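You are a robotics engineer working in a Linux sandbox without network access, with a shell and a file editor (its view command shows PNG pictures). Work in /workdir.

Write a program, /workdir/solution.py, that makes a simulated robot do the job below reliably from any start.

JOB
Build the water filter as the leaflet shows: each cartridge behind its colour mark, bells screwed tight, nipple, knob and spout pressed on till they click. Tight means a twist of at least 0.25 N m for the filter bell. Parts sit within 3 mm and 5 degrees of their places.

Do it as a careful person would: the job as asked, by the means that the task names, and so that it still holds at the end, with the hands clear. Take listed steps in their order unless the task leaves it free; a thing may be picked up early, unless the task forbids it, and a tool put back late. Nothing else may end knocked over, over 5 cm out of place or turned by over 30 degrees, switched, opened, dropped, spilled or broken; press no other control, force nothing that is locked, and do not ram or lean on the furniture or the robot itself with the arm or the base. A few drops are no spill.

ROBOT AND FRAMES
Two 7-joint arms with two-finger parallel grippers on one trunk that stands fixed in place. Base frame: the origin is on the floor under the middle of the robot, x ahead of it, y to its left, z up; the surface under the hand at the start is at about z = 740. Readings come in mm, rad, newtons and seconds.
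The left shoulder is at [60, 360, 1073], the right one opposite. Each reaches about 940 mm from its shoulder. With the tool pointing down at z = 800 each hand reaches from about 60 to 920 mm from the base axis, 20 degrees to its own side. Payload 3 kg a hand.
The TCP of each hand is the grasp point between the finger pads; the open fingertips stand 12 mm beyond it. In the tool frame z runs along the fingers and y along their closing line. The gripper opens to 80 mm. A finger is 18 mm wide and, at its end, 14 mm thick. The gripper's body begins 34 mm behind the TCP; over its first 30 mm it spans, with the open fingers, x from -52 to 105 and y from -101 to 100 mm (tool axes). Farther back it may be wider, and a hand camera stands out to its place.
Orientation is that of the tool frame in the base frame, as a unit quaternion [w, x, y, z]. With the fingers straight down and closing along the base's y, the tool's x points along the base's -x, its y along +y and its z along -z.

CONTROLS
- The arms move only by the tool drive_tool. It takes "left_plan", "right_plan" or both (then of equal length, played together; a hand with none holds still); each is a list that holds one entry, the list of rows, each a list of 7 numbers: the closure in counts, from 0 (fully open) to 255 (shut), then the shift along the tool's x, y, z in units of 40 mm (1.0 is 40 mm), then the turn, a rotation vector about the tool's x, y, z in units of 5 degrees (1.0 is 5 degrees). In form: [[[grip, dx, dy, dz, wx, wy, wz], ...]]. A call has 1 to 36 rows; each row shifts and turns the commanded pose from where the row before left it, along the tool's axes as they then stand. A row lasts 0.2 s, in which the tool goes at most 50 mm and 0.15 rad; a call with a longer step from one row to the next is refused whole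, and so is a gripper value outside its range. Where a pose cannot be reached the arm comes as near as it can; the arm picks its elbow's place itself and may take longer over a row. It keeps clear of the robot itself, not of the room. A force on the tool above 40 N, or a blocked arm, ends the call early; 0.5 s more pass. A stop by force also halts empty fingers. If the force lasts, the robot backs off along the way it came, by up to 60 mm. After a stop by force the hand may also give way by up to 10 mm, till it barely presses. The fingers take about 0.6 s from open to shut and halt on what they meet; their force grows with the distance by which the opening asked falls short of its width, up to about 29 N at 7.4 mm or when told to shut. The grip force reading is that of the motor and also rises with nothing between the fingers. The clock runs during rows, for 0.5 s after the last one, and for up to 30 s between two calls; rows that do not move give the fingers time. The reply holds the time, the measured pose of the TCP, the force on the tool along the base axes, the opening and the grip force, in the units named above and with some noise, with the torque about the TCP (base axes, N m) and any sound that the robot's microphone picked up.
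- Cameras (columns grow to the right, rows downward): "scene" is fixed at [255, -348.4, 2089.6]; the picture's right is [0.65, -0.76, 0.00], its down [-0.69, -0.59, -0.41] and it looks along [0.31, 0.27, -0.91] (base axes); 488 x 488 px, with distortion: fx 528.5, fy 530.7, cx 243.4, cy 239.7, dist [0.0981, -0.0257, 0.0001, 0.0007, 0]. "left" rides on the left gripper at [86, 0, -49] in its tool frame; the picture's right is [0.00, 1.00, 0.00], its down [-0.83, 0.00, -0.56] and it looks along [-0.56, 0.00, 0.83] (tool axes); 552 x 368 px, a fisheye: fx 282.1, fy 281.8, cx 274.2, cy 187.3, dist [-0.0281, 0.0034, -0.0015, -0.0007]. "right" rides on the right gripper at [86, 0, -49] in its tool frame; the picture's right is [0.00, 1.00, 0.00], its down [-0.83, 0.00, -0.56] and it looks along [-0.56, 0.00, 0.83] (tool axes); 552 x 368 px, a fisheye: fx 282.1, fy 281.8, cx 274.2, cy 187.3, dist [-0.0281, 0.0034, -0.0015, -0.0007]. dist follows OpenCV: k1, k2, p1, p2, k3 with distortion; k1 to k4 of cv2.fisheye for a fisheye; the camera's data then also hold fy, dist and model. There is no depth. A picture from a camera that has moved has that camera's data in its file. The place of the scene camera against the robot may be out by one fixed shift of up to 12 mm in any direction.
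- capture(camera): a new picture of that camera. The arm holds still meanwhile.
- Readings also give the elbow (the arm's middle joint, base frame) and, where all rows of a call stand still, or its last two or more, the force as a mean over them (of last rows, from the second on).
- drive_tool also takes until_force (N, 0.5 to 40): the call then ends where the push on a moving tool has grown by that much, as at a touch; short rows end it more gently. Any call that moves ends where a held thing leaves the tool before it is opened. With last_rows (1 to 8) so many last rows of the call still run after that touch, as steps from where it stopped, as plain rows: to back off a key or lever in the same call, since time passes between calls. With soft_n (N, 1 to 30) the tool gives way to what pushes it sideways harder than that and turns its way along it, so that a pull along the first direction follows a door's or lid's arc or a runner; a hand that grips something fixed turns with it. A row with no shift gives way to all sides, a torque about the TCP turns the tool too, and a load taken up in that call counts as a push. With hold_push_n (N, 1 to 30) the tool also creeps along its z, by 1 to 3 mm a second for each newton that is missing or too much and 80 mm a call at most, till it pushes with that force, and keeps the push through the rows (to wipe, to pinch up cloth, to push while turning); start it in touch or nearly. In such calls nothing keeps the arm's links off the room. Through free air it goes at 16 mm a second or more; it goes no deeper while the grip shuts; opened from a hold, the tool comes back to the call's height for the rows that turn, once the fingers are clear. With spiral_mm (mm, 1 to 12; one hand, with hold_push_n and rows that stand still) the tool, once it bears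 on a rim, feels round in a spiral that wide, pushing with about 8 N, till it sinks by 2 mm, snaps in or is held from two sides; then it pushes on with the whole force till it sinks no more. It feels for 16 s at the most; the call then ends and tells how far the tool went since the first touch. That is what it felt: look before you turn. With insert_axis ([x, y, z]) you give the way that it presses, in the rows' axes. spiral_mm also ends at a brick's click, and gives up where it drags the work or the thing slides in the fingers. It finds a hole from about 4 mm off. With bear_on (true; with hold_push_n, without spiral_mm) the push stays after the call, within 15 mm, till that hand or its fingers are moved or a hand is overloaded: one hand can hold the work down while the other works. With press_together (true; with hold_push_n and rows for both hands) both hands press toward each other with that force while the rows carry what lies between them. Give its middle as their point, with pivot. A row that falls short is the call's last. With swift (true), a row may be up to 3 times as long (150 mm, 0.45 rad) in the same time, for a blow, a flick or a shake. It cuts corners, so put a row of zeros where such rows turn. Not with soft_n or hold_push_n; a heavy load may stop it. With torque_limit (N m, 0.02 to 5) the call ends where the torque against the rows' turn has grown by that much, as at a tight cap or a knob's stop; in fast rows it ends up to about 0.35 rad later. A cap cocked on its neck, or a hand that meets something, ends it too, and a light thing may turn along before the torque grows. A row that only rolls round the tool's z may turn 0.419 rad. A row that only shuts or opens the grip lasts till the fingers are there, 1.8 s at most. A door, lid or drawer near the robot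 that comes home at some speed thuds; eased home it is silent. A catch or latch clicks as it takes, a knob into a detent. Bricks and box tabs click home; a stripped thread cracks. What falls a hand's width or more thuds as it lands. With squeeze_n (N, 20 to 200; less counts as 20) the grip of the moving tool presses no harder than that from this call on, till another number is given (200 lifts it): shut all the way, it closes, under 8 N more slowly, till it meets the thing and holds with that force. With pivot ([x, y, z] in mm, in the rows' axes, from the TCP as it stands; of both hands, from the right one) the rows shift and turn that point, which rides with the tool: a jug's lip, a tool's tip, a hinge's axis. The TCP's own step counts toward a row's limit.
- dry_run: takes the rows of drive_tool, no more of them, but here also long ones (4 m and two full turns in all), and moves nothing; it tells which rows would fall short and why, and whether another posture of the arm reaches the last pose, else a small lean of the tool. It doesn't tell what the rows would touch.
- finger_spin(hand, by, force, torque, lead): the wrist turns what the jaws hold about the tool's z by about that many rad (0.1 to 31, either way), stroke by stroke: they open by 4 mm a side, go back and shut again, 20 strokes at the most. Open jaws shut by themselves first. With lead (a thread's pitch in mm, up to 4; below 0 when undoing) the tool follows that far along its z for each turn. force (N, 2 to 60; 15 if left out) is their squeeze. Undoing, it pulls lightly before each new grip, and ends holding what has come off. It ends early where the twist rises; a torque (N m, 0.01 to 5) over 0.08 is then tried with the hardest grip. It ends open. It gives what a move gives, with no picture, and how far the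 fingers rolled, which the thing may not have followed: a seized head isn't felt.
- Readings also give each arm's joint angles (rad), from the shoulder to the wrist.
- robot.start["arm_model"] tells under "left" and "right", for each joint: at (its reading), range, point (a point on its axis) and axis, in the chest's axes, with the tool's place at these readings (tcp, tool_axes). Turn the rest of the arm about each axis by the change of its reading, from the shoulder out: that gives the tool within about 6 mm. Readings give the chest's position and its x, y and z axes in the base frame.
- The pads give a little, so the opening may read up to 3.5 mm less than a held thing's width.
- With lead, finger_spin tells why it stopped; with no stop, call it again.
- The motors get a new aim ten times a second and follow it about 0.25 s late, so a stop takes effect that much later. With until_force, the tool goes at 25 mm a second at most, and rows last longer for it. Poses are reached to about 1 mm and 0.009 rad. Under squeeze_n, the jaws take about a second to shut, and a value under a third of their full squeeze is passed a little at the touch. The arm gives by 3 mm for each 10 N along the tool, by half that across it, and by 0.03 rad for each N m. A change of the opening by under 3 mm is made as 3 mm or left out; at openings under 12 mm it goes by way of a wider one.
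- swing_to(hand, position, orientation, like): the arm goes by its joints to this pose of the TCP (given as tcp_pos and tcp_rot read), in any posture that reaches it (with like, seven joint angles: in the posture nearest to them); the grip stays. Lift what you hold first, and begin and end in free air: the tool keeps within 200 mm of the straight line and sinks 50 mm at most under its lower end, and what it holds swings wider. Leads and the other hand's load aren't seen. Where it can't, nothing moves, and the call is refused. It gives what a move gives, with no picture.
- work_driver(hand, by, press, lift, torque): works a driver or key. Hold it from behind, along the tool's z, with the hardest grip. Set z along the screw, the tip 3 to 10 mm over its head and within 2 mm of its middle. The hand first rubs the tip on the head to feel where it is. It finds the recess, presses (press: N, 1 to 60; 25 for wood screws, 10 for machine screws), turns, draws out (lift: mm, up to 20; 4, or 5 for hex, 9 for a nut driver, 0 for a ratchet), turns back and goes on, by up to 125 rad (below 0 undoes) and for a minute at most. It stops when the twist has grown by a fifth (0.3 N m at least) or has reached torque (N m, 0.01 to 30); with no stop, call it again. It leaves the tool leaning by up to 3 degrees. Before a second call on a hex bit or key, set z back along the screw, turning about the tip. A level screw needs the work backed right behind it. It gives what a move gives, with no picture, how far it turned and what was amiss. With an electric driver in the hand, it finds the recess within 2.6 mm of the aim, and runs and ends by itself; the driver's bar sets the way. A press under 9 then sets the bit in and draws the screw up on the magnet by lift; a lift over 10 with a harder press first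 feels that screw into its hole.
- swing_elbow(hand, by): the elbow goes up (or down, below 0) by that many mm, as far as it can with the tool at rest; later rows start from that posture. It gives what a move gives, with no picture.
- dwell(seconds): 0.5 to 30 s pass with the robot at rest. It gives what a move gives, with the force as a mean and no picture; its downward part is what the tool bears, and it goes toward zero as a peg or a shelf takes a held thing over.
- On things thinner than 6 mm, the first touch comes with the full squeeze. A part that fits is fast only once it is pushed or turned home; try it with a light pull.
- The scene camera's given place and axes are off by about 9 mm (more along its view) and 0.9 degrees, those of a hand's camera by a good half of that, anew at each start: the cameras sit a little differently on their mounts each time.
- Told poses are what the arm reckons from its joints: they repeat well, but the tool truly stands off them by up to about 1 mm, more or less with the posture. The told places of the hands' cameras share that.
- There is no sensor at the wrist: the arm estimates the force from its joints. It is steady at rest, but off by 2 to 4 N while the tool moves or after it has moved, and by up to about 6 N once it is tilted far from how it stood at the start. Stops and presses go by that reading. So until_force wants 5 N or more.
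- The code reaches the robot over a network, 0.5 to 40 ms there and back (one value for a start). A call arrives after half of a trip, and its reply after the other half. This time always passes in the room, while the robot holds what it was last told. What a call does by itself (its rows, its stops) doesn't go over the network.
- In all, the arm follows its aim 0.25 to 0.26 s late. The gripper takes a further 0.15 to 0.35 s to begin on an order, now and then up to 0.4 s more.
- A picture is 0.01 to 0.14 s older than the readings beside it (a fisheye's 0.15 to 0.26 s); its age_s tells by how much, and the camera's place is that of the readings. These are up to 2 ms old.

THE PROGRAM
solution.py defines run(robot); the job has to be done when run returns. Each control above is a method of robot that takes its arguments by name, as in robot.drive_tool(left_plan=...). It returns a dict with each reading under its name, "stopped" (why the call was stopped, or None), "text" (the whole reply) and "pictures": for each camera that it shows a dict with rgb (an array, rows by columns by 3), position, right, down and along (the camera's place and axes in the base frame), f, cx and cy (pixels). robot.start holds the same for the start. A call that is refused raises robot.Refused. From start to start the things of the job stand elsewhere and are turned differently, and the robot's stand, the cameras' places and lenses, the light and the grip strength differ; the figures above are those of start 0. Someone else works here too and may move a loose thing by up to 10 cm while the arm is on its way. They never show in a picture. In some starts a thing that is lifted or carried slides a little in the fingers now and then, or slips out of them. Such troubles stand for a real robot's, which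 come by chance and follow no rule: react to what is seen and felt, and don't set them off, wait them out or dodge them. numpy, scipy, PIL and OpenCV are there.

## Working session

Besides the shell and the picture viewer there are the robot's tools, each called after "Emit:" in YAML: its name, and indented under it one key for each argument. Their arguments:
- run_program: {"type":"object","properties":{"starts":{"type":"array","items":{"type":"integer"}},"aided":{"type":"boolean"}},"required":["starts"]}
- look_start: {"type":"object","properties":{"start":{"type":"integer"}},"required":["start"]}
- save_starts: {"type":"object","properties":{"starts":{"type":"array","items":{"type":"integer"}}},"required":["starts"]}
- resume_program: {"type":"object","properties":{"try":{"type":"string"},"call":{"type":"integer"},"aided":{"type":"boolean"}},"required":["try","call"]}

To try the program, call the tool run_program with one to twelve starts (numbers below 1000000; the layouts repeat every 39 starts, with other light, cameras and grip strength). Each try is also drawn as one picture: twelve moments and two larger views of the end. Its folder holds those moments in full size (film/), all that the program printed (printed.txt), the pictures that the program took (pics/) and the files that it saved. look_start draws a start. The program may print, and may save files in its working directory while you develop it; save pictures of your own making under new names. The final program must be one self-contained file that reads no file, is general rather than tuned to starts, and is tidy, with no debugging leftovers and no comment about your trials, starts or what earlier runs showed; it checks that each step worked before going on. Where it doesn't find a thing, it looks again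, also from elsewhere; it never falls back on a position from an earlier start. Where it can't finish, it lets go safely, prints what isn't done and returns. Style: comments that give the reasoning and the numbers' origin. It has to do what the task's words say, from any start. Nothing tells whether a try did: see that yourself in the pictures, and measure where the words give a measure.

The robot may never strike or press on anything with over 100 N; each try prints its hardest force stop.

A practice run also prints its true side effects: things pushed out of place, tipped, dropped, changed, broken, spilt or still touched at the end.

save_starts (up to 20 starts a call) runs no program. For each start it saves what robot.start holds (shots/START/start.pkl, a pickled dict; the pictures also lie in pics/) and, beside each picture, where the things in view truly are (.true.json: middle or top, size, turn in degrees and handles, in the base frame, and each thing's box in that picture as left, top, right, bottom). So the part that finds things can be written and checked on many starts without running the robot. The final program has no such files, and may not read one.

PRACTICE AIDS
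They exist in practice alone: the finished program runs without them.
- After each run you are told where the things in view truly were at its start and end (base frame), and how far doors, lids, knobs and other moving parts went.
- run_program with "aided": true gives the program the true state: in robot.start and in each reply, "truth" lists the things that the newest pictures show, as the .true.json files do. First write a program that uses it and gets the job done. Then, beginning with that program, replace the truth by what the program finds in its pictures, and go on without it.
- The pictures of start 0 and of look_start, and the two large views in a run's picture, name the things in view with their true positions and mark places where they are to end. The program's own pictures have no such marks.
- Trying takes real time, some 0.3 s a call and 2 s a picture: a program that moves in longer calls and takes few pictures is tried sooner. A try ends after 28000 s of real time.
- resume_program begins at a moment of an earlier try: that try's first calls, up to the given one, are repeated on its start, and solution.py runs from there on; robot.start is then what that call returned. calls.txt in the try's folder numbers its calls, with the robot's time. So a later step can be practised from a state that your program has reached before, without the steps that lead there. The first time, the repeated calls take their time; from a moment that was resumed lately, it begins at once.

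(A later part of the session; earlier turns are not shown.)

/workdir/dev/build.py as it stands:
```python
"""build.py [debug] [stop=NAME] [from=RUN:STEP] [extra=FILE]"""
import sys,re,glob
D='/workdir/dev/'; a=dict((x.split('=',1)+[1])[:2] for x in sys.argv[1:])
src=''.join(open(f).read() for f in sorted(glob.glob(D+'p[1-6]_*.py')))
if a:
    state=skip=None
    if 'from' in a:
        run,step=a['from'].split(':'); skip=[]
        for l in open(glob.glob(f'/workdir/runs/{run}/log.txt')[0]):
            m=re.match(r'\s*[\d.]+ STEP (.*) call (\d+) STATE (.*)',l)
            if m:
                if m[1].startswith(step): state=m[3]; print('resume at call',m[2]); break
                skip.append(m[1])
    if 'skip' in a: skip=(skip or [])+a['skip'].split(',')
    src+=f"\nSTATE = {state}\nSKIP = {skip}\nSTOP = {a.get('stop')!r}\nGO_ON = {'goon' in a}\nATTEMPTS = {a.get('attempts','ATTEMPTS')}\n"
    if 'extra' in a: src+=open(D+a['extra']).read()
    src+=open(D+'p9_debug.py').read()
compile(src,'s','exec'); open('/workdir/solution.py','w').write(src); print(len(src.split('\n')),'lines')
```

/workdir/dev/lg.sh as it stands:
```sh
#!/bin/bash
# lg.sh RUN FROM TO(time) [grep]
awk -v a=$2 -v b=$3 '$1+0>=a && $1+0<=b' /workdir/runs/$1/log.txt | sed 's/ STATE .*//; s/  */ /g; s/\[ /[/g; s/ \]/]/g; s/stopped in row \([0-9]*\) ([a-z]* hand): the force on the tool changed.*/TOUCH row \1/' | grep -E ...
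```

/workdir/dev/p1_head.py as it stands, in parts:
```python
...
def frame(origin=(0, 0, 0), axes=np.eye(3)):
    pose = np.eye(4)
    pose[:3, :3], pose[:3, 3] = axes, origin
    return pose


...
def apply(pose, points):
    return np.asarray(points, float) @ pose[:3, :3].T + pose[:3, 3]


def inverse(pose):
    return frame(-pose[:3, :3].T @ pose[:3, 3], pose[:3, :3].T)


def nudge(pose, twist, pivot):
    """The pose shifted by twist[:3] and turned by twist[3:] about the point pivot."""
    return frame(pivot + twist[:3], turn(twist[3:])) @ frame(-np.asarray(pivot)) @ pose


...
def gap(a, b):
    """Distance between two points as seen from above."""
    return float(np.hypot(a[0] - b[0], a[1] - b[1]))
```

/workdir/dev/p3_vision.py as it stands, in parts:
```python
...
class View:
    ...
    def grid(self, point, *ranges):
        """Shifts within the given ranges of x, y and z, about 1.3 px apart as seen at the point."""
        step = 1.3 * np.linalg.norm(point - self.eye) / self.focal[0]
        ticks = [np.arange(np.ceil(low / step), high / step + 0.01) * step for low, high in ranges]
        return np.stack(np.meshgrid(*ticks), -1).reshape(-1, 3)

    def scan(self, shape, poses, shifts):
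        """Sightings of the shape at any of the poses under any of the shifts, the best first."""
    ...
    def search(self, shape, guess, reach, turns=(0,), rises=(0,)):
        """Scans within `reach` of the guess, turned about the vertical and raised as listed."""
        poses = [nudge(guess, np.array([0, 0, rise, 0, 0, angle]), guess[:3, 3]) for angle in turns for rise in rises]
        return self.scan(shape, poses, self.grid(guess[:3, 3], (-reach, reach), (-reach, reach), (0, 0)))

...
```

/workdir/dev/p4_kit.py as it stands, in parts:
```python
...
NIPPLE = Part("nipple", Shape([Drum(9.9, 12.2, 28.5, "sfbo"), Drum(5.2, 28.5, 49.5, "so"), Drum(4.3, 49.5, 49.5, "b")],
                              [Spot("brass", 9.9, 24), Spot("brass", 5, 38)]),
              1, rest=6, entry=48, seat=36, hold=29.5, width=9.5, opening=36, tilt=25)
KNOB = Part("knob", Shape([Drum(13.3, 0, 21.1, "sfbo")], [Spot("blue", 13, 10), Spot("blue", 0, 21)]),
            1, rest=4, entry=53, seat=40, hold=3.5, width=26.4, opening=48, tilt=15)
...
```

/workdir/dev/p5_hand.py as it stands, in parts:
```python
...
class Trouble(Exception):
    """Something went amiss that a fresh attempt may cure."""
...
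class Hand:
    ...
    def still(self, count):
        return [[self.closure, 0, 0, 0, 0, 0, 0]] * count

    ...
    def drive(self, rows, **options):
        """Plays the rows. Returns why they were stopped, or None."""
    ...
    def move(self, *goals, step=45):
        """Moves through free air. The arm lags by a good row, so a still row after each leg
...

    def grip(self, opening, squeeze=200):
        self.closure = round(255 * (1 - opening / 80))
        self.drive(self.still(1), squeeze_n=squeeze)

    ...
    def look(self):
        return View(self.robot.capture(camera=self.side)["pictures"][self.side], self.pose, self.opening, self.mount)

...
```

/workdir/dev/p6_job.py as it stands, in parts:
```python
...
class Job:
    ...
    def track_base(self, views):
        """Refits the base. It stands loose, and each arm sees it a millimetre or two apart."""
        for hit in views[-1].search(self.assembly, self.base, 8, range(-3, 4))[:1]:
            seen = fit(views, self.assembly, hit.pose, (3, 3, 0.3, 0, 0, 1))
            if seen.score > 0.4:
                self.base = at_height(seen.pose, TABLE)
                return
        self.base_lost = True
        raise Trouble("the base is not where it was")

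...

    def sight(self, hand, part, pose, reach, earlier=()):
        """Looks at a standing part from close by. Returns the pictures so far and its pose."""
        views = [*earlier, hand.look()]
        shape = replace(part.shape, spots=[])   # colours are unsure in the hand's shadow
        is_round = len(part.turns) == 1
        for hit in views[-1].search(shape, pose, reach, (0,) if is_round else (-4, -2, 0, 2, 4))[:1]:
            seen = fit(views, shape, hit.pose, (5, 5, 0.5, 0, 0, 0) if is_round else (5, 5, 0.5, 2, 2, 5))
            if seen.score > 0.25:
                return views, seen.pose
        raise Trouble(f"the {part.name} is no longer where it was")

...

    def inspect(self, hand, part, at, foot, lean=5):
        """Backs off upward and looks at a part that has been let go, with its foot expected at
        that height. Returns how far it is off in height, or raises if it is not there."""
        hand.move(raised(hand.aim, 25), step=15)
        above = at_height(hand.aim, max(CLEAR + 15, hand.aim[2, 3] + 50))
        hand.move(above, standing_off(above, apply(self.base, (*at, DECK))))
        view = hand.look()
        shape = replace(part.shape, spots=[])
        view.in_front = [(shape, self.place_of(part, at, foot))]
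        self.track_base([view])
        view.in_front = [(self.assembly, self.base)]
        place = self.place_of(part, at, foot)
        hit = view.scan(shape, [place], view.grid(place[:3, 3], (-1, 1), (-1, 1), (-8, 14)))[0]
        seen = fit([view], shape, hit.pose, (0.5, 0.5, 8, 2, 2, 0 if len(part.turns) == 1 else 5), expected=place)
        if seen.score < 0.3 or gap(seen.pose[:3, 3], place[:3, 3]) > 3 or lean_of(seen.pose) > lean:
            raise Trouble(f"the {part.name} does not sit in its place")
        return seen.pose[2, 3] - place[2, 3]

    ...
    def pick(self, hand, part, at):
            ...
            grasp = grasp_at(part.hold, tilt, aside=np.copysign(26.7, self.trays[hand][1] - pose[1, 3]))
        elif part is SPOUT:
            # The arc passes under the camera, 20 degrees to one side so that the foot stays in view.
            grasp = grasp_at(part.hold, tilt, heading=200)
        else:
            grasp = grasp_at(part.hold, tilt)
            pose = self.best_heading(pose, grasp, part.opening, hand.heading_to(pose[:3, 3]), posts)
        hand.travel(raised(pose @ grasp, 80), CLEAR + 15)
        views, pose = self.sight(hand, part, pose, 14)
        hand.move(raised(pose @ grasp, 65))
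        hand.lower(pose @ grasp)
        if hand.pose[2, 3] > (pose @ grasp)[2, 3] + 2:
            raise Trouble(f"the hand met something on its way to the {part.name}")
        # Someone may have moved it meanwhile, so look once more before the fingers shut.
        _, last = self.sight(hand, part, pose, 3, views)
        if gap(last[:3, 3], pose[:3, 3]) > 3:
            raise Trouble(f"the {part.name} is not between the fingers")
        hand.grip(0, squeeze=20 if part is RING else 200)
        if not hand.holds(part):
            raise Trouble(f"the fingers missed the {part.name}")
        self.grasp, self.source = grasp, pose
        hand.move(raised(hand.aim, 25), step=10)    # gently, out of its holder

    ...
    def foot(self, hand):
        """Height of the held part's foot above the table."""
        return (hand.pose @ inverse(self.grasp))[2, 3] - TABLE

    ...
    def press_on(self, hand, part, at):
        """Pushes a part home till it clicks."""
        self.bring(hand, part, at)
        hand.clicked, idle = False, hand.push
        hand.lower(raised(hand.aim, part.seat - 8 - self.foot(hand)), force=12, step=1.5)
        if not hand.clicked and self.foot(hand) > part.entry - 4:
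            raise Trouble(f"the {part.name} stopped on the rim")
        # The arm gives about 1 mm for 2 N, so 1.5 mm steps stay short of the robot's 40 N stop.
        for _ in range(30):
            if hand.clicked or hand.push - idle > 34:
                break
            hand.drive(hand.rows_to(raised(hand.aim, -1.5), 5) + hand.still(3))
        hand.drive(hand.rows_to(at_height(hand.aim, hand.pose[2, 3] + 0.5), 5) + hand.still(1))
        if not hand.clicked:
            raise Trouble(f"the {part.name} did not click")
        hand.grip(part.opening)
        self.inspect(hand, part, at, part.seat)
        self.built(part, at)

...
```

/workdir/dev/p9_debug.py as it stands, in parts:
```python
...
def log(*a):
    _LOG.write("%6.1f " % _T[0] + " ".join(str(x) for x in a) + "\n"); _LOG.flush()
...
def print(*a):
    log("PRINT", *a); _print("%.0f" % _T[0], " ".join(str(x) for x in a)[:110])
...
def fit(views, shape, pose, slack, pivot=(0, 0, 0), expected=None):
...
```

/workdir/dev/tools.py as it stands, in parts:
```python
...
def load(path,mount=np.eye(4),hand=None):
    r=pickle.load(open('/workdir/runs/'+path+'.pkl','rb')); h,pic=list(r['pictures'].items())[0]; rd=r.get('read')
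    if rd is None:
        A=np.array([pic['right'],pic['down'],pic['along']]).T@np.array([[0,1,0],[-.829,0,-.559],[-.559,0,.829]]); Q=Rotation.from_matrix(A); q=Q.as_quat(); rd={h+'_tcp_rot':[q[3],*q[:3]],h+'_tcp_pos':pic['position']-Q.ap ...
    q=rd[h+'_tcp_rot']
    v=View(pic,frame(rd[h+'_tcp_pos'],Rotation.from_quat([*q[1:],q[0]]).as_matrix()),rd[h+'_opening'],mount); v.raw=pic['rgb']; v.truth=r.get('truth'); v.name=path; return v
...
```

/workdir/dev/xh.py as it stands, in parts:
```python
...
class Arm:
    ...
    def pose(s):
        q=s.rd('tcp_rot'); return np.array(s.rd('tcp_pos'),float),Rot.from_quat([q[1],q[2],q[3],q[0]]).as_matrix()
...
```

```bash
cd /workdir && for r in 019_start1 019_start13 019_start2; do echo == $r; W=200 dev/lg.sh $r 38 200 'fit nipple|fit spout|PRINT|TOUCH|fit base' | sed 's/ e \[[^]]*\] \[[^]]*\]//' | awk '/nipple/{p=1} p' ; done
```

```text
== 019_start1
 44.7 fit nipple v31 sc 0.52 [667.54 230.37 746.16] lean [0. 0.] yaw -12.0 vs exp [-0.54 -0.05 0.16] [-0. 0. 0.] | err [-0.46 1.37 0.16] tilt 0 yaw -98.0
 49.6 fit nipple v34 sc 0.64 [670.44 229.53 745.75] lean [0. 0.] yaw -12.0 vs exp [0.39 0.24 -0.41] [-0. 0. -0.] | err [2.44 0.53 -0.25] tilt 0 yaw -98.0
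 49.6 PRINT nipple: the nipple is not between the fingers
 75.2 fit base v48 sc 0.82 [648.2 -25.85 740.02] lean [-0. 0.] yaw -95.6 vs exp [0.7 -0.07 0.02] [-0. -0. -0.16] | err [0.2 0.15 0.02] tilt 0 yaw -96.0
 77.3 fit base v50 sc 0.73 [647.91 -25.83 740.18] lean [-0. 0.] yaw -95.6 vs exp [0.01 -0.29 0.18] [0. -0. -0.01] | err [-0.09 0.17 0.18] tilt 0 yaw -96.0
 82.6 #52 r [601.4 -64.6 798.4] hd28 tl14 F [0.5, 1.9, 1.2] o 26.0 g 34.9 ["TOUCH row 17
 94.8 fit base v62 sc 0.82 [648.09 -26.06 739.93] lean [-0. 0.] yaw -95.6 vs exp [0.21 0.2 -0.07] [-0. -0. 0.07] | err [0.09 -0.06 -0.07] tilt 0 yaw -96.0
 107.1 fit spout v67 sc 0.79 [606.95 -356.35 744.84] lean [-0.29 -2.47] yaw -94.8 vs exp [0.4 0.17 -0.15] [0.05 -0.01 0.81] | err [0.17 0.67 -1.49] tilt 2 yaw -5.0
 111.8 fit spout v70 sc 0.83 [606.8 -356.55 745.13] lean [-0.24 -2.39] yaw -94.7 vs exp [0.19 -0.13 0.3] [-0.05 -0.09 0.03] | err [0.11 0.58 -1.14] tilt 2 yaw -5.0
 119.1 fit spout v74 sc 0.75 [569.33 -140.69 925.12] lean [0.53 -0.19] yaw 174.1 vs exp [0.28 0.35 0.22] [-0.1 -0.19 -0.25] | err [0.15 0.05 -1.6] tilt 1 yaw -96.0
 119.1 fit base v74 sc 0.77 [648.75 -26.84 739.95] lean [-0. 0.] yaw -96.3 vs exp [0.7 0.75 -0.05] [-0. -0. 0.3] | err [0.75 -0.84 -0.05] tilt 0 yaw -96.0
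 121.2 fit spout v76 sc 0.64 [595.04 -132.83 799.74] lean [-0.26 -0.22] yaw 173.5 vs exp [0.08 0.13 -0.08] [-0.05 -0.02 -0.25] | err [0.89 0.17 -1.38] tilt 0 yaw -96.0
 121.2 fit base v76 sc 0.77 [648.42 -26.53 739.99] lean [-0. 0.] yaw -95.1 vs exp [-0.29 -0.35 -0.01] [-0. 0. -0.85] | err [0.42 -0.53 -0.01] tilt 0 yaw -96.0
 126.8 #78 r [595.5 -133.7 881.9] hd15 tl0 F [-0.1, -0.7, 0.8] o 9.4 g 34.8 ["TOUCH row 18
 140.5 fit base v89 sc 0.80 [647.85 -25.87 739.87] lean [0. -0.] yaw -95.6 vs exp [-0.76 0.92 -0.13] [-0. 0. 0.55] | err [-0.15 0.13 -0.13] tilt 0 yaw -96.0
 140.5 fit spout v89 sc 0.66 [594.29 -133.37 773.37] lean [0.33 0.11] yaw 174.9 vs exp [-0.05 -0.1 -2.63] [0.14 -0.31 0.49] | err [0.82 0.34 -2.47] tilt 0 yaw -95.0
 140.5 PRINT The filter is built.
== 019_start13
 46.5 fit nipple v31 sc 0.64 [762.04 285.73 745.82] lean [-0. 0.] yaw -6.2 vs exp [0.71 -0.07 -0.18] [-0. -0. -0.] | err [0.04 -0.27 -0.18] tilt 0 yaw -93.0
 51.1 fit nipple v34 sc 0.67 [762.37 285.43 745.84] lean [-0. 0.] yaw -6.2 vs exp [-0.69 0.13 0.02] [-0. -0. 0.] | err [0.37 -0.57 -0.16] tilt 0 yaw -93.0
 56.8 fit nipple v38 sc 0.77 [618.82 163.76 925.49] lean [-0.22 0.46] yaw -19.5 vs exp [0.76 -0.4 0.18] [-0.27 -0.62 0.] | err [0.73 -0.05 -0.51] tilt 1 yaw -107.0
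 56.8 fit base v38 sc 0.72 [760.53 17.77 740.08] lean [-0. -0.] yaw -89.2 vs exp [-0.68 -0.48 0.08] [0. 0. 0.03] | err [-0.47 0.77 0.08] tilt 0 yaw -89.0
 59.2 fit nipple v40 sc 0.77 [717.54 128.39 798.94] lean [-0.15 -0.12] yaw -19.5 vs exp [0.99 0.1 -0.45] [0.17 0.2 -0.] | err [1.47 -0.66 -0.06] tilt 1 yaw -107.0
 59.2 fit base v40 sc 0.67 [760.53 17.57 740.32] lean [-0. -0.] yaw -89.2 vs exp [0.18 -1.03 0.32] [0. 0. 0.02] | err [-0.47 0.57 0.32] tilt 0 yaw -89.0
 63.4 #42 l [714.9 129.7 832.3] hd-19 tl24 F [0.6, 1.2, 2.3] o 10.0 g 38.3 ["TOUCH row 12
 63.4 PRINT nipple: the nipple stopped on the rim
 88.2 fit base v56 sc 0.79 [761.97 16.55 739.88] lean [-0. -0.] yaw -89.6 vs exp [-0.32 0.1 -0.12] [-0. -0. -0.41] | err [0.97 -0.45 -0.12] tilt 0 yaw -89.0
 90.3 fit base v58 sc 0.72 [761.38 16.54 740.22] lean [-0. -0.] yaw -89.6 vs exp [0.01 -0.6 0.22] [0. -0. 0.03] | err [0.38 -0.46 0.22] tilt 0 yaw -89.0
 95.8 #60 r [717.7 -27.2 797.8] hd27 tl17 F [0.2, 0.3, 1.9] o 25.9 g 39.5 ["TOUCH row 18
 109.0 fit base v71 sc 0.79 [761.19 16.24 739.97] lean [-0. 0.] yaw -89.6 vs exp [0.3 -0.18 -0.03] [-0. -0. 0.05] | err [0.19 -0.76 -0.03] tilt 0 yaw -89.0
 120.6 fit spout v76 sc 0.81 [700.63 -330.54 744.77] lean [-0.14 -2.42] yaw -84.4 vs exp [0.39 0.43 -0.22] [0.32 -0.1 1.19] | err [0.3 -0.41 -1.51] tilt 2 yaw 6.0
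 125.5 fit spout v79 sc 0.83 [700.48 -330.78 745.26] lean [-0.05 -2.43] yaw -84.3 vs exp [0.21 -0.17 0.51] [-0.08 0.02 0.12] | err [0.32 -0.67 -1.02] tilt 2 yaw 6.0
 132.5 fit spout v83 sc 0.73 [695.96 -105.79 925.85] lean [0.24 -0.1] yaw -179.9 vs exp [1.2 0.25 0.95] [-0.01 -0.11 -0.32] | err [0.26 0.05 -1.03] tilt 1 yaw -90.0
 132.5 PRINT spout: the base is not where it was
 132.5 PRINT The filter is built.
== 019_start2
 45.8 fit nipple v31 sc 0.66 [675.47 279.13 745.99] lean [0. -0.] yaw -7.5 vs exp [0.06 -0.11 -0.01] [0. 0. -0.] | err [-1.53 0.13 -0.01] tilt 0 yaw -100.0
 50.5 fit nipple v34 sc 0.68 [675.31 279.34 746.19] lean [-0. -0.] yaw -7.5 vs exp [-2.51 0.45 0.2] [0. -0. 0.] | err [-1.69 0.34 0.19] tilt 0 yaw -100.0
 56.4 fit nipple v38 sc 0.71 [530.18 172.66 926.46] lean [-1.51 0.24] yaw -22.0 vs exp [1.54 0.69 0.95] [0.46 -1.65 -0.] | err [-0.45 0.76 0.45] tilt 1 yaw -117.0
 56.4 fit base v38 sc 0.75 [668.82 22.05 740.06] lean [0. 0.] yaw -89.0 vs exp [-0.86 -0.72 0.06] [0. 0. 0.1] | err [-2.18 1.05 0.06] tilt 0 yaw -89.0
 58.9 fit nipple v40 sc 0.69 [626.5 132.33 799.26] lean [-0.65 0.69] yaw -21.5 vs exp [1.46 -0.12 -0.76] [-0.43 -0.52 -0.] | err [0.23 0.62 -0.74] tilt 2 yaw -116.0
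 58.9 fit base v40 sc 0.69 [668.89 22.14 740.1] lean [-0. -0.] yaw -88.9 vs exp [-0.09 0.07 0.1] [0. 0. 0.02] | err [-2.11 1.14 0.1] tilt 0 yaw -89.0
 63.1 #42 l [621.3 133.2 831.7] hd-22 tl23 F [0.4, 2.3, 1.0] o 10.1 g 33.0 ["TOUCH row 11
 63.1 PRINT nipple: the nipple stopped on the rim
 88.0 fit base v56 sc 0.82 [669.91 21.26 739.99] lean [0. -0.] yaw -89.2 vs exp [0.87 -0.4 -0.01] [-0. 0. -0.29] | err [-1.09 0.26 -0.01] tilt 0 yaw -89.0
 90.1 fit base v58 sc 0.74 [669.75 20.96 740.45] lean [0. -0.] yaw -89.2 vs exp [0.29 -1.07 0.45] [-0. 0. -0.01] | err [-1.25 -0.04 0.45] tilt 0 yaw -89.0
 95.3 #60 r [627. -23.4 798.3] hd31 tl18 F [-1.0, 0.2, 3.1] o 26.0 g 32.5 ["TOUCH row 17
 109.1 fit base v71 sc 0.79 [669.85 20.86 739.92] lean [0. -0.] yaw -89.2 vs exp [0.1 0.11 -0.08] [-0. -0. 0.05] | err [-1.15 -0.14 -0.08] tilt 0 yaw -89.0
 120.5 fit spout v76 sc 0.81 [591.82 -300.95 744.82] lean [-0.21 -2.42] yaw -92.4 vs exp [0.17 0.53 -0.17] [0.11 -0.08 -0.15] | err [-0.63 0.06 -1.47] tilt 2 yaw -2.0
 125.3 fit spout v79 sc 0.84 [591.63 -300.79 745.09] lean [-0.12 -2.4] yaw -92.5 vs exp [-0.17 -0.19 0.27] [-0.08 -0.02 -0.15] | err [-0.79 0.25 -1.19] tilt 2 yaw -2.0
 132.3 fit spout v83 sc 0.50 [607.39 -99.07 912.17] lean [-2.19 -0.37] yaw -175.3 vs exp [-3.26 -1.43 -12.43] [-0.38 2.19 4.19] | err [0.76 -0.91 -5.] tilt 4 yaw -86.0
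 132.3 PRINT spout: the base is not where it was
 132.3 PRINT The filter is built.
```

```bash
cd /workdir && python3 dev/show.py 019_start13 83 019_start2 83 019_start1 74 76 sc=1.3 cols=2 && cp v/a.png v/b.png && python3 dev/show.py 019_start1 31 34 019_start13 34 38 40 019_start2 34 38 40 sc=4 "box=(360,480)" cols=4
```

```text
(no output)
```

View /workdir/v/a.png

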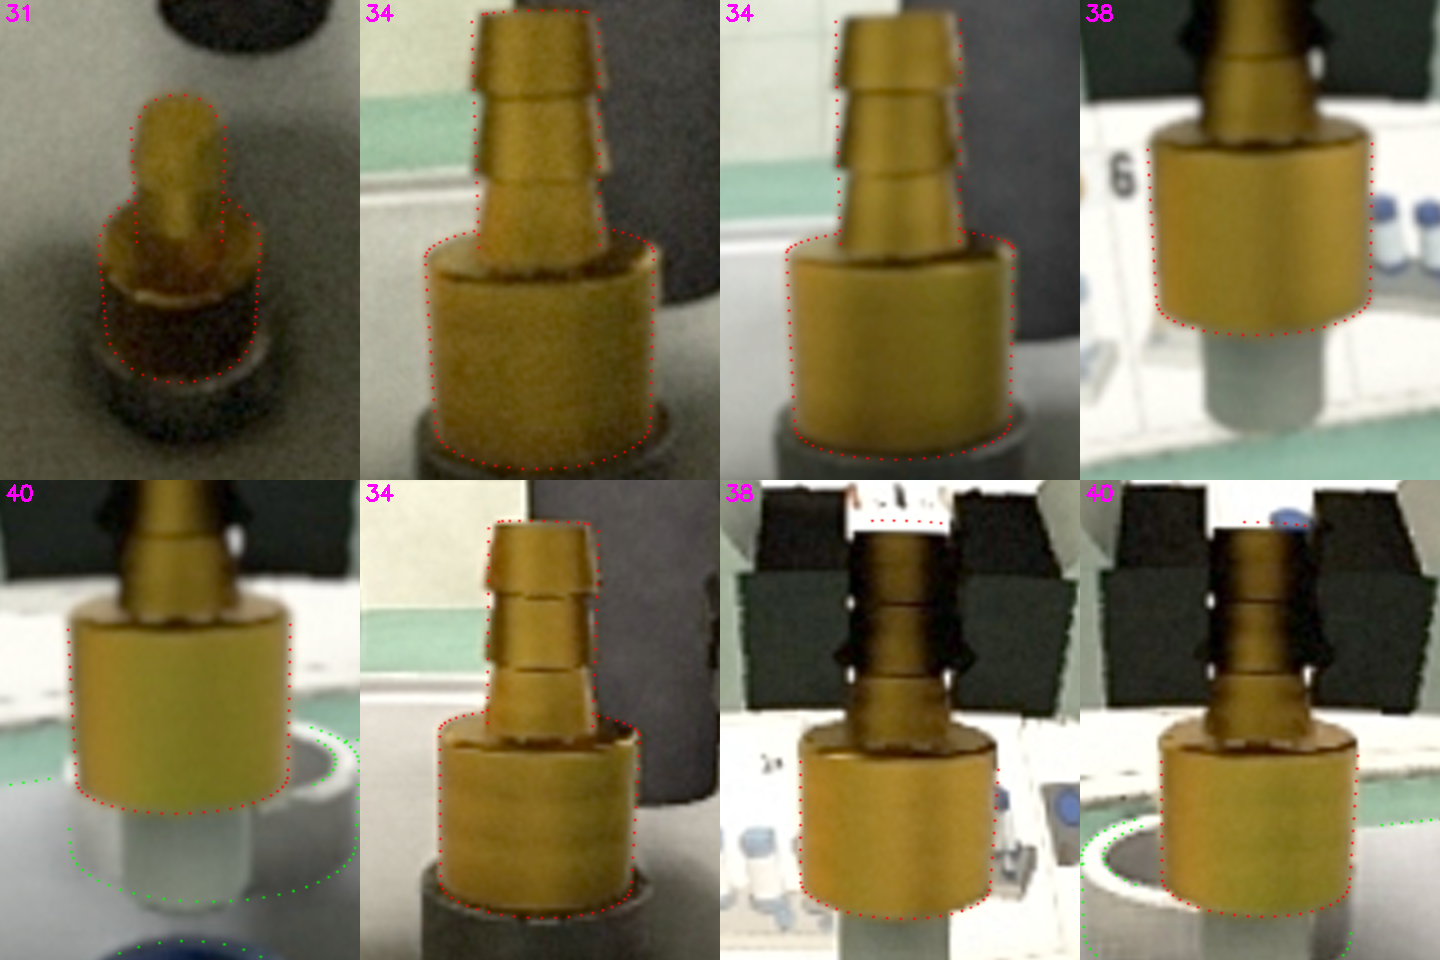

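View /workdir/v/b.png

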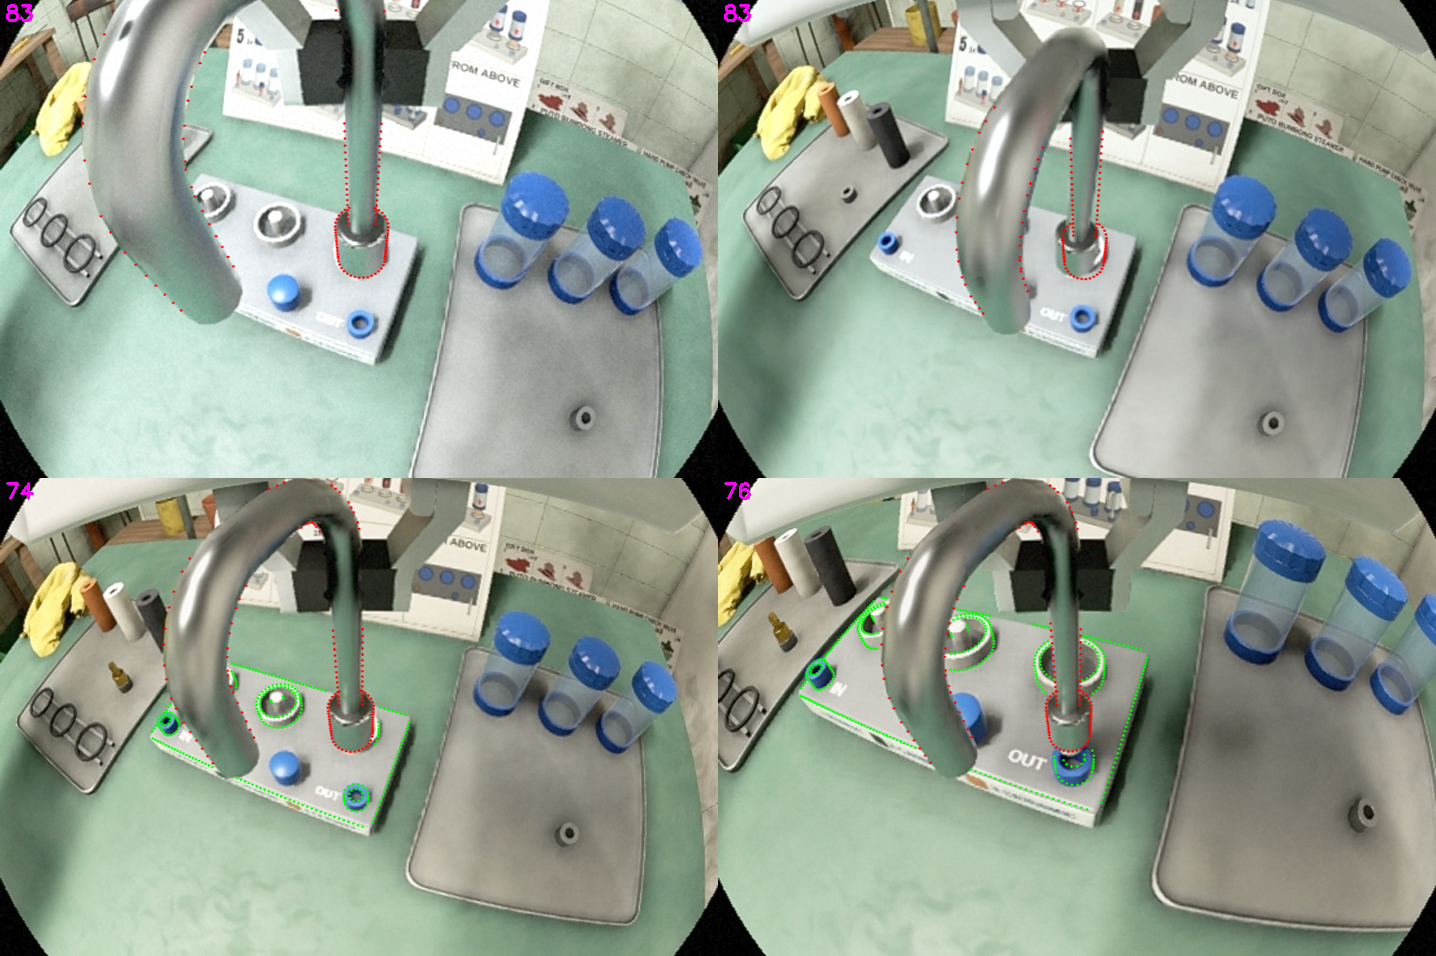

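```bash
cd /workdir && python3 - <<'E'
import pickle,glob,numpy as np
np.set_printoptions(suppress=True,precision=2,linewidth=200)
R=np.diag([-1,1,-1.]); rows=[]
for f in sorted(glob.glob('shots/*/start.pkl'),key=lambda f:int(f.split('/')[1])):
    s=pickle.load(open(f,'rb'))
    for h in('left','right'):
        p=s['pictures'][h]; pos=R@(np.array(p['position'])-s[h+'_tcp_pos']); al=R@np.array(p['along']); rt=R@np.array(p['right'])
        rows.append([int(f.split('/')[1]),*pos,np.degrees(np.arctan2(-al[0],al[2])),al[1]*57,rt[0]*57,p['f'],*p['rgb'].shape[:2],p['cx'],p['cy']])
rows=np.array(rows); print(len(rows)); print(rows.min(0)); print(rows.max(0)); print(rows[[2,3,4,5,26,27,44,45]])
E
```

```text
78
[  0.    85.1   -1.   -50.1   34.    -0.08  -0.13 282.1  368.   552.   274.2  187.3 ]
[ 38.    86.9    0.8  -47.3   34.38   0.14   0.2  282.1  368.   552.   274.2  187.3 ]
[[  1.    86.     0.6  -48.5   34.21   0.04   0.13 282.1  368.   552.   274.2  187.3 ]
 [  1.    85.9    0.3  -49.2   34.21   0.06   0.14 282.1  368.   552.   274.2  187.3 ]
 [  2.    86.7    0.6  -48.4   34.23  -0.02  -0.02 282.1  368.   552.   274.2  187.3 ]
 [  2.    86.3    0.4  -49.8   34.2    0.05   0.04 282.1  368.   552.   274.2  187.3 ]
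 [ 13.    86.1   -0.5  -48.5   34.2   -0.02  -0.05 282.1  368.   552.   274.2  187.3 ]
 [ 13.    86.    -0.3  -49.7   34.21   0.04  -0.01 282.1  368.   552.   274.2  187.3 ]
 [ 22.    85.2   -0.5  -48.4   34.24   0.03   0.03 282.1  368.   552.   274.2  187.3 ]
 [ 22.    85.7    0.1  -50.    34.24   0.06   0.09 282.1  368.   552.   274.2  187.3 ]]
```

```bash
cd /workdir/dev && python3 - <<'E'
s=open('p6_job.py').read()
s=s.replace('''        for hit in views[-1].search(self.assembly, self.base, 8, range(-3, 4))[:1]:
''','''        for hit in views[-1].search(replace(self.assembly, spots=[]), self.base, 8, range(-3, 4))[:1]:
''')
a=s.index('    def sight(self'); b=s.index('    def inspect')
s=s[:a]+'''    def sight(self, hand, part, pose, reach):
        """Looks at a standing part from close by, and returns its pose."""
        view = hand.look()
        shape = replace(part.shape, spots=[])   # colours are unsure in the hand's shadow
        is_round = len(part.turns) == 1
        hit = view.search(shape, pose, reach, (0,) if is_round else (-4, -2, 0, 2, 4))[0]
        seen = fit([view], shape, hit.pose, (5, 5, 0.2, 0, 0, 0) if is_round else (5, 5, 0.2, 2, 2, 5))
        if seen.score < 0.25:
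            raise Trouble(f"the {part.name} is no longer where it was")
        return seen.pose

    def sight_held(self, hand, part, view):
        """Measures how the part sits in the fingers: it can slide between the pads and swing
        about their closing line, but hardly move otherwise."""
        shape = replace(part.shape, spots=[])
        expected = hand.pose @ inverse(self.grasp)
        pads, closing = apply(hand.pose, (0, 0, 2.9)), hand.pose[:3, 1]
        swings = [nudge(expected, np.r_[0, 0, 0, angle * closing], pads) for angle in np.arange(-9, 9.1, 1.5)]
        slides = view.grid(pads, (-3, 3), (0, 0), (-20, 12)) @ np.c_[np.cross(closing, (0, 0, 1)), closing, (0, 0, 1)].T
        hit = view.scan(shape, swings, slides)[0]
        slack = (1, 0.5, 4, 1.5, 4, 0) if len(part.turns) == 1 else (1, 1, 4, 3, 4, 5)
        if part in (NIPPLE, KNOB):
            slack = (0.2, 0.5, 4, 0.5, 0.3, 0)
        seen = fit([view], shape, hit.pose, slack, (0, 0, part.hold + 10), expected)
        if seen.score < 0.25:
            raise Trouble(f"the {part.name} is not seen in the fingers")
        self.grasp = inverse(seen.pose) @ hand.pose
        view.in_front = [(shape, seen.pose)]

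'''+s[b:]
s=s.replace("views, pose = self.sight(hand, part, pose, 14)","pose = self.sight(hand, part, pose, 14)")
s=s.replace('''        _, last = self.sight(hand, part, pose, 3, views)
        if gap(last[:3, 3], pose[:3, 3]) > 3:
            raise Trouble(f"the {part.name} is not between the fingers")
''','''        self.sight(hand, part, pose, 2)
''')
s=s.replace('''        self.grasp, self.source = grasp, pose
''','''        # The pads centre the part along their closing line; along the other axes it stays put.
        off = apply(inverse(hand.pose), (pose @ grasp)[:3, 3]) * (1, 0, 1)
        self.grasp, self.source = grasp @ frame(-off), pose
''')
s=s.replace('''        if not hand.clicked and self.foot(hand) > part.entry - 4:
            raise''','''        if not hand.clicked and self.foot(hand) > part.entry - 4:
            hand.feel_for_hole()
        if not hand.clicked and self.foot(hand) > part.entry - 4:
            raise''')
open('p6_job.py','w').write(s)
s=open('p5_hand.py').read()
s=s.replace('''    def grip(self''','''    def feel_for_hole(self):
        """Lets a part that bears on the rim of its place feel its way in, straight down."""
        self.drive(self.still(3), hold_push_n=10, spiral_mm=5, insert_axis=(-self.pose[2, :3]).tolist())
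        self.aim = self.pose

    def grip(self''')
open('p5_hand.py','w').write(s)
open('x_off.py','w').write('''
_press = Job.press_on
def press_on(self, hand, part, at):
    _b = self.bring
    def bring(*a):
        _b(*a)
        ang = self.robot.start["left_tcp_pos"][0] * 7 + len(part.name)
        log("OFFSET", 2.8 * np.cos(ang), 2.8 * np.sin(ang))
        hand.move(frame((2.8 * np.cos(ang), 2.8 * np.sin(ang), 0)) @ hand.aim)
    self.bring = bring
    try: _press(self, hand, part, at)
    finally: del self.bring
Job.press_on = press_on
''')
E
python3 build.py debug goon attempts=1 "skip=seal,seating,cartridge,setting,screwing" extra=x_off.py
```

```text
1041 lines
```

Emit:
run_program:
  starts: [1,13,7,2]
  aided: true

```text
start 1: the program ran to its end; ended at 185 s after 107 calls; force stops 0; side effects: filter spout is still touched; picture: runs/020_start1/film.png
truly, at the start (base frame, mm): filter base middle [648.0, -26.0, 769.0], turned -96.0 degrees; seal ring middle [593.0, 399.0, 754.0], turned -98.0 degrees; sediment cartridge middle [767.0, 286.0, 792.0], turned -98.0 degrees; seal ring middle [581.0, 312.0, 754.0], turned -98.0 degrees; carbon cartridge middle [755.0, 199.0, 792.0], turned -98.0 degrees; seal ring middle [569.0, 224.0, 754.0], turned -98.0 degrees; ceramic cartridge middle [779.0, 373.0, 792.0], turned -98.0 degrees; filter bell middle [771.0, -263.0, 804.0], turned -95.0 degrees; filter bell middle [763.0, -351.0, 804.0], turned -95.0 degrees; filter bell middle [756.0, -439.0, 804.0], turned -95.0 degrees; hose nipple middle [668.0, 229.0, 770.0], turned -98.0 degrees; swan spout middle [604.0, -389.0, 817.0], turned -5.0 degrees; tap knob middle [595.0, -266.0, 755.0], turned -95.0 degrees; aluminium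 tray middle [678.0, 298.0, 749.0], turned -98.0 degrees; baking tray middle [678.0, -344.0, 749.0], turned -95.0 degrees
truly, at the end (base frame, mm): filter base middle [648.0, -26.0, 769.0], turned -96.0 degrees; seal ring middle [593.0, 399.0, 754.0], turned -98.0 degrees; sediment cartridge middle [767.0, 286.0, 792.0], turned -98.0 degrees; seal ring middle [581.0, 312.0, 754.0], turned -98.0 degrees; carbon cartridge middle [755.0, 199.0, 792.0], turned -98.0 degrees; seal ring middle [569.0, 224.0, 754.0], turned -98.0 degrees; ceramic cartridge middle [779.0, 373.0, 792.0], turned -98.0 degrees; filter bell middle [771.0, -263.0, 804.0], turned -95.0 degrees; filter bell middle [763.0, -351.0, 804.0], turned -95.0 degrees; filter bell middle [756.0, -439.0, 804.0], turned -95.0 degrees; hose nipple middle [617.0, 90.0, 800.0], turned -112.0 degrees; swan spout middle [454.0, -371.0, 1021.0], turned -107.0 degrees; tap knob middle [601.0, -64.0, 791.0], turned -50.0 degrees; baking tray middle [678.0, -344.0, 749.0], turned -95.0 degrees; aluminium tray middle [678.0, 298.0, 749.0], turned -98.0 degrees
180 spout: the spout stopped on the rim
182 The filter is built.
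end 185 s, 107 calls

start 13: the program ran to its end; ended at 192 s after 121 calls; force stops 0; side effects: none; picture: runs/020_start13/film.png
truly, at the start (base frame, mm): filter base middle [761.0, 17.0, 769.0], turned -89.0 degrees; seal ring middle [673.0, 449.0, 754.0], turned -93.0 degrees; sediment cartridge middle [856.0, 350.0, 792.0], turned -93.0 degrees; seal ring middle [668.0, 361.0, 754.0], turned -93.0 degrees; carbon cartridge middle [851.0, 262.0, 792.0], turned -93.0 degrees; seal ring middle [663.0, 273.0, 754.0], turned -93.0 degrees; ceramic cartridge middle [861.0, 438.0, 792.0], turned -93.0 degrees; filter bell middle [843.0, -207.0, 804.0], turned -84.0 degrees; filter bell middle [852.0, -295.0, 804.0], turned -84.0 degrees; filter bell middle [861.0, -382.0, 804.0], turned -84.0 degrees; hose nipple middle [762.0, 286.0, 770.0], turned -93.0 degrees; swan spout middle [703.0, -362.0, 817.0], turned 6.0 degrees; tap knob middle [671.0, -243.0, 755.0], turned -84.0 degrees; aluminium tray middle [766.0, 356.0, 749.0], turned -93.0 degrees; baking tray middle [768.0, -304.0, 749.0], turned -84.0 degrees
truly, at the end (base frame, mm): filter base middle [761.0, 17.0, 769.0], turned -89.0 degrees; seal ring middle [673.0, 449.0, 754.0], turned -93.0 degrees; sediment cartridge middle [856.0, 350.0, 792.0], turned -93.0 degrees; seal ring middle [668.0, 361.0, 754.0], turned -93.0 degrees; carbon cartridge middle [851.0, 262.0, 792.0], turned -93.0 degrees; seal ring middle [663.0, 273.0, 754.0], turned -93.0 degrees; ceramic cartridge middle [861.0, 438.0, 792.0], turned -93.0 degrees; filter bell middle [843.0, -207.0, 804.0], turned -84.0 degrees; filter bell middle [852.0, -295.0, 804.0], turned -84.0 degrees; filter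 bell middle [861.0, -382.0, 804.0], turned -84.0 degrees; hose nipple middle [717.0, 129.0, 800.0], turned -103.0 degrees; swan spout middle [690.0, -95.0, 848.0], turned -89.0 degrees; tap knob middle [719.0, -26.0, 791.0], turned -53.0 degrees; aluminium tray middle [766.0, 356.0, 749.0], turned -93.0 degrees; baking tray middle [768.0, -304.0, 749.0], turned -84.0 degrees
189 The filter is built.
end 192 s, 121 calls

start 7: the program ran to its end; ended at 201 s after 121 calls; force stops 0; side effects: none; picture: runs/020_start7/film.png
truly, at the start (base frame, mm): filter base middle [710.0, 30.0, 769.0], turned -90.0 degrees; seal ring middle [662.0, 441.0, 754.0], turned -102.0 degrees; sediment cartridge middle [828.0, 315.0, 792.0], turned -102.0 degrees; seal ring middle [644.0, 354.0, 754.0], turned -102.0 degrees; carbon cartridge middle [810.0, 229.0, 792.0], turned -102.0 degrees; seal ring middle [626.0, 268.0, 754.0], turned -102.0 degrees; ceramic cartridge middle [846.0, 401.0, 792.0], turned -102.0 degrees; filter bell middle [795.0, -186.0, 804.0], turned -87.0 degrees; filter bell middle [799.0, -274.0, 804.0], turned -87.0 degrees; filter bell middle [804.0, -362.0, 804.0], turned -87.0 degrees; hose nipple middle [725.0, 266.0, 770.0], turned -102.0 degrees; swan spout middle [647.0, -333.0, 817.0], turned 3.0 degrees; tap knob middle [621.0, -213.0, 755.0], turned -87.0 degrees; aluminium tray middle [740.0, 334.0, 749.0], turned -102.0 degrees
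truly, at the end (base frame, mm): filter base middle [709.0, 30.0, 769.0], turned -90.0 degrees; seal ring middle [662.0, 441.0, 754.0], turned -102.0 degrees; sediment cartridge middle [828.0, 315.0, 792.0], turned -102.0 degrees; seal ring middle [644.0, 354.0, 754.0], turned -102.0 degrees; carbon cartridge middle [810.0, 229.0, 792.0], turned -102.0 degrees; seal ring middle [626.0, 268.0, 754.0], turned -102.0 degrees; ceramic cartridge middle [846.0, 402.0, 792.0], turned -102.0 degrees; filter bell middle [795.0, -186.0, 804.0], turned -87.0 degrees; filter bell middle [799.0, -274.0, 804.0], turned -87.0 degrees; filter bell middle [804.0, -362.0, 804.0], turned -87.0 degrees; hose nipple middle [667.0, 143.0, 800.0], turned -113.0 degrees; swan spout middle [636.0, -82.0, 848.0], turned -89.0 degrees; tap knob middle [715.0, -7.0, 785.0], turned -111.0 degrees; baking tray middle [715.0, -278.0, 749.0], turned -87.0 degrees; aluminium tray middle [740.0, 334.0, 749.0], turned -102.0 degrees
150 knob: the knob did not click
198 The filter is built.
end 201 s, 121 calls

start 2: the program ran to its end; ended at 191 s after 120 calls; force stops 0; side effects: none; picture: runs/020_start2/film.png
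truly, at the start (base frame, mm): filter base middle [671.0, 21.0, 769.0], turned -89.0 degrees; seal ring middle [607.0, 451.0, 754.0], turned -100.0 degrees; sediment cartridge middle [777.0, 333.0, 792.0], turned -100.0 degrees; seal ring middle [592.0, 364.0, 754.0], turned -100.0 degrees; carbon cartridge middle [762.0, 246.0, 792.0], turned -100.0 degrees; seal ring middle [577.0, 277.0, 754.0], turned -100.0 degrees; ceramic cartridge middle [792.0, 419.0, 792.0], turned -100.0 degrees; filter bell middle [752.0, -200.0, 804.0], turned -92.0 degrees; filter bell middle [748.0, -288.0, 804.0], turned -92.0 degrees; filter bell middle [745.0, -375.0, 804.0], turned -92.0 degrees; hose nipple middle [677.0, 279.0, 770.0], turned -100.0 degrees; swan spout middle [591.0, -333.0, 817.0], turned -2.0 degrees; tap knob middle [576.0, -211.0, 755.0], turned -92.0 degrees; baking tray middle [663.0, -284.0, 749.0], turned -92.0 degrees; aluminium tray middle [688.0, 348.0, 749.0], turned -100.0 degrees
truly, at the end (base frame, mm): filter base middle [669.0, 22.0, 769.0], turned -88.0 degrees; seal ring middle [607.0, 451.0, 754.0], turned -100.0 degrees; sediment cartridge middle [777.0, 333.0, 792.0], turned -100.0 degrees; seal ring middle [592.0, 364.0, 754.0], turned -100.0 degrees; carbon cartridge middle [762.0, 246.0, 792.0], turned -100.0 degrees; seal ring middle [577.0, 277.0, 754.0], turned -100.0 degrees; ceramic cartridge middle [792.0, 419.0, 792.0], turned -100.0 degrees; filter bell middle [752.0, -200.0, 804.0], turned -92.0 degrees; filter bell middle [748.0, -288.0, 804.0], turned -92.0 degrees; filter bell middle [745.0, -375.0, 804.0], turned -92.0 degrees; hose nipple middle [623.0, 133.0, 800.0], turned -108.0 degrees; swan spout middle [600.0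, -92.0, 848.0], turned -88.0 degrees; tap knob middle [627.0, -22.0, 791.0], turned -48.0 degrees; aluminium tray middle [688.0, 348.0, 749.0], turned -100.0 degrees; baking tray middle [663.0, -284.0, 749.0], turned -92.0 degrees
188 The filter is built.
end 191 s, 120 calls
```

```bash
cd /workdir; for r in 020_start1 020_start13 020_start7 020_start2; do echo == $r; W=420 dev/lg.sh $r 38 300 'OFFSET|PRINT|TOUCH|spiral|felt|feel|snap' | sed 's/ e \[[^]]*\] \[[^]]*\]//' ; done
```

```text
== 020_start1
 59.0 OFFSET 1.2580704321194067 2.501451336289972
 62.7 #43 l [616.1 92.4 830.9] hd-26 tl25 F [1.7, 1.2, -0.5] o 10.0 g 34.4 ["TOUCH row 10
 76.5 #52 l [615.3 90.5 819.3] hd-26 tl26 F [-5.34, 4.29, 21.0] o 10.0 g 35.2 ['heard: snap']
 109.4 OFFSET 1.7510212329381472 -2.184931267065344
 113.2 #75 r [601.7 -67.3 809.4] hd29 tl15 F [-1.1, 1.3, -1.7] o 26.0 g 34.8 ["TOUCH row 11
 126.4 #82 r [599.8 -65. 798.3] hd28 tl16 F [-4.9, -2.26, 16.58] o 26.0 g 35.2 ['heard: snap']
 159.9 OFFSET 2.784637074815594 0.29291015954119853
 163.5 #104 r [596. -133.5 892.5] hd15 tl1 F [-1.2, 1.8, -1.7] o 9.4 g 34.4 ["TOUCH row 10
 180.5 PRINT spout: the spout stopped on the rim
 181.8 PRINT The filter is built.
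== 020_start13
 60.1 OFFSET 2.719497944575617 -0.6665815249832496
 65.0 #43 l [716.7 129.4 821.9] hd-19 tl25 F [-3.5, 1.1, 3.5] o 10.0 g 38.7 ["TOUCH row 16
 78.2 #53 l [717.1 129.1 820.4] hd-19 tl26 F [-11.85, 4.08, 25.52] o 10.0 g 39.2 ['heard: snap']
 111.5 OFFSET -1.7378313320684067 -2.1954366903377895
 115.4 #76 r [717.1 -28.9 808.] hd26 tl15 F [-0.6, 1.9, 0.7] o 25.9 g 39.7 ["TOUCH row 12
 129.6 #85 r [718.7 -26.6 796.9] hd26 tl15 F [-11.11, -3.83, 18.44] o 25.9 g 39.2 ['heard: snap']
 161.9 OFFSET 0.9084419979754678 -2.6485341486026455
 165.7 #107 r [720.9 -98.3 892.9] hd20 tl1 F [-2.3, 0.3, 0.3] o 9.2 g 38.9 ["TOUCH row 11
 183.3 #115 r [719.1 -95.2 880.6] hd20 tl1 F [-3.17, -3.66, 16.99] o 9.2 g 39.3 ['heard: snap']
 189.1 PRINT The filter is built.
== 020_start7
 62.4 OFFSET -1.9371285684371224 2.021764800698821
 66.0 #43 l [661.8 145.4 832.] hd-20 tl25 F [0.7, 0.1, 1.5] o 10.1 g 38.8 ["TOUCH row 10
 86.2 #52 l [664.4 143.4 819.2] hd-19 tl26 F [-8.95, 4.42, 22.21] o 9.8 g 38.8 ['heard: snap']
 118.6 OFFSET 2.6445154566623783 0.9200749966572137
 122.3 #75 r [668.9 -13.1 806.6] hd30 tl15 F [-3.1, -0.6, 1.2] o 25.7 g 38.8 ["TOUCH row 10
 150.5 PRINT knob: the knob did not click
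 179.3 OFFSET 0.6546213856043518 2.722401667922909
 184.8 #109 r [667.2 -79.4 882.4] hd20 tl1 F [1.0, 0.9, 1.6] o 9.4 g 38.9 ["TOUCH row 19
 192.6 #115 r [667.3 -81.2 880.6] hd20 tl1 F [-5.17, -5.66, 16.16] o 9.4 g 39.3 ['heard: snap']
 198.3 PRINT The filter is built.
== 020_start2
 60.2 OFFSET -2.7552242939903966 -0.4987374958884889
 63.9 #43 l [620.8 132.3 832.2] hd-22 tl25 F [0.3, -0.2, 0.5] o 9.9 g 32.7 ["TOUCH row 10
 88.2 #55 l [621.9 132.8 818.4] hd-22 tl26 F [5.99, 0.53, 19.32] o 10.1 g 33.6 ['heard: snap']
 120.5 OFFSET 0.6930771522490503 2.712866392034511
 124.3 #78 r [626.5 -21.9 806.4] hd31 tl15 F [-2.3, -2.1, 1.6] o 26.0 g 32.9 ["TOUCH row 11
 136.5 #86 r [626.2 -23.4 796.6] hd31 tl16 F [-6.71, -3.47, 18.24] o 26.0 g 33.2 ['heard: snap']
 168.7 OFFSET -1.9083271710528393 2.048972280979288
 174.4 #108 r [628. -90.2 881.8] hd22 tl1 F [0.38, -0.17, 11.34] o 9.5 g 32.9 ["TOUCH row 20
 182.5 #114 r [629.3 -91. 880.2] hd22 tl1 F [-4.72, -2.49, 16.76] o 9.2 g 33.1 ['heard: snap']
 188.0 PRINT The filter is built.
```

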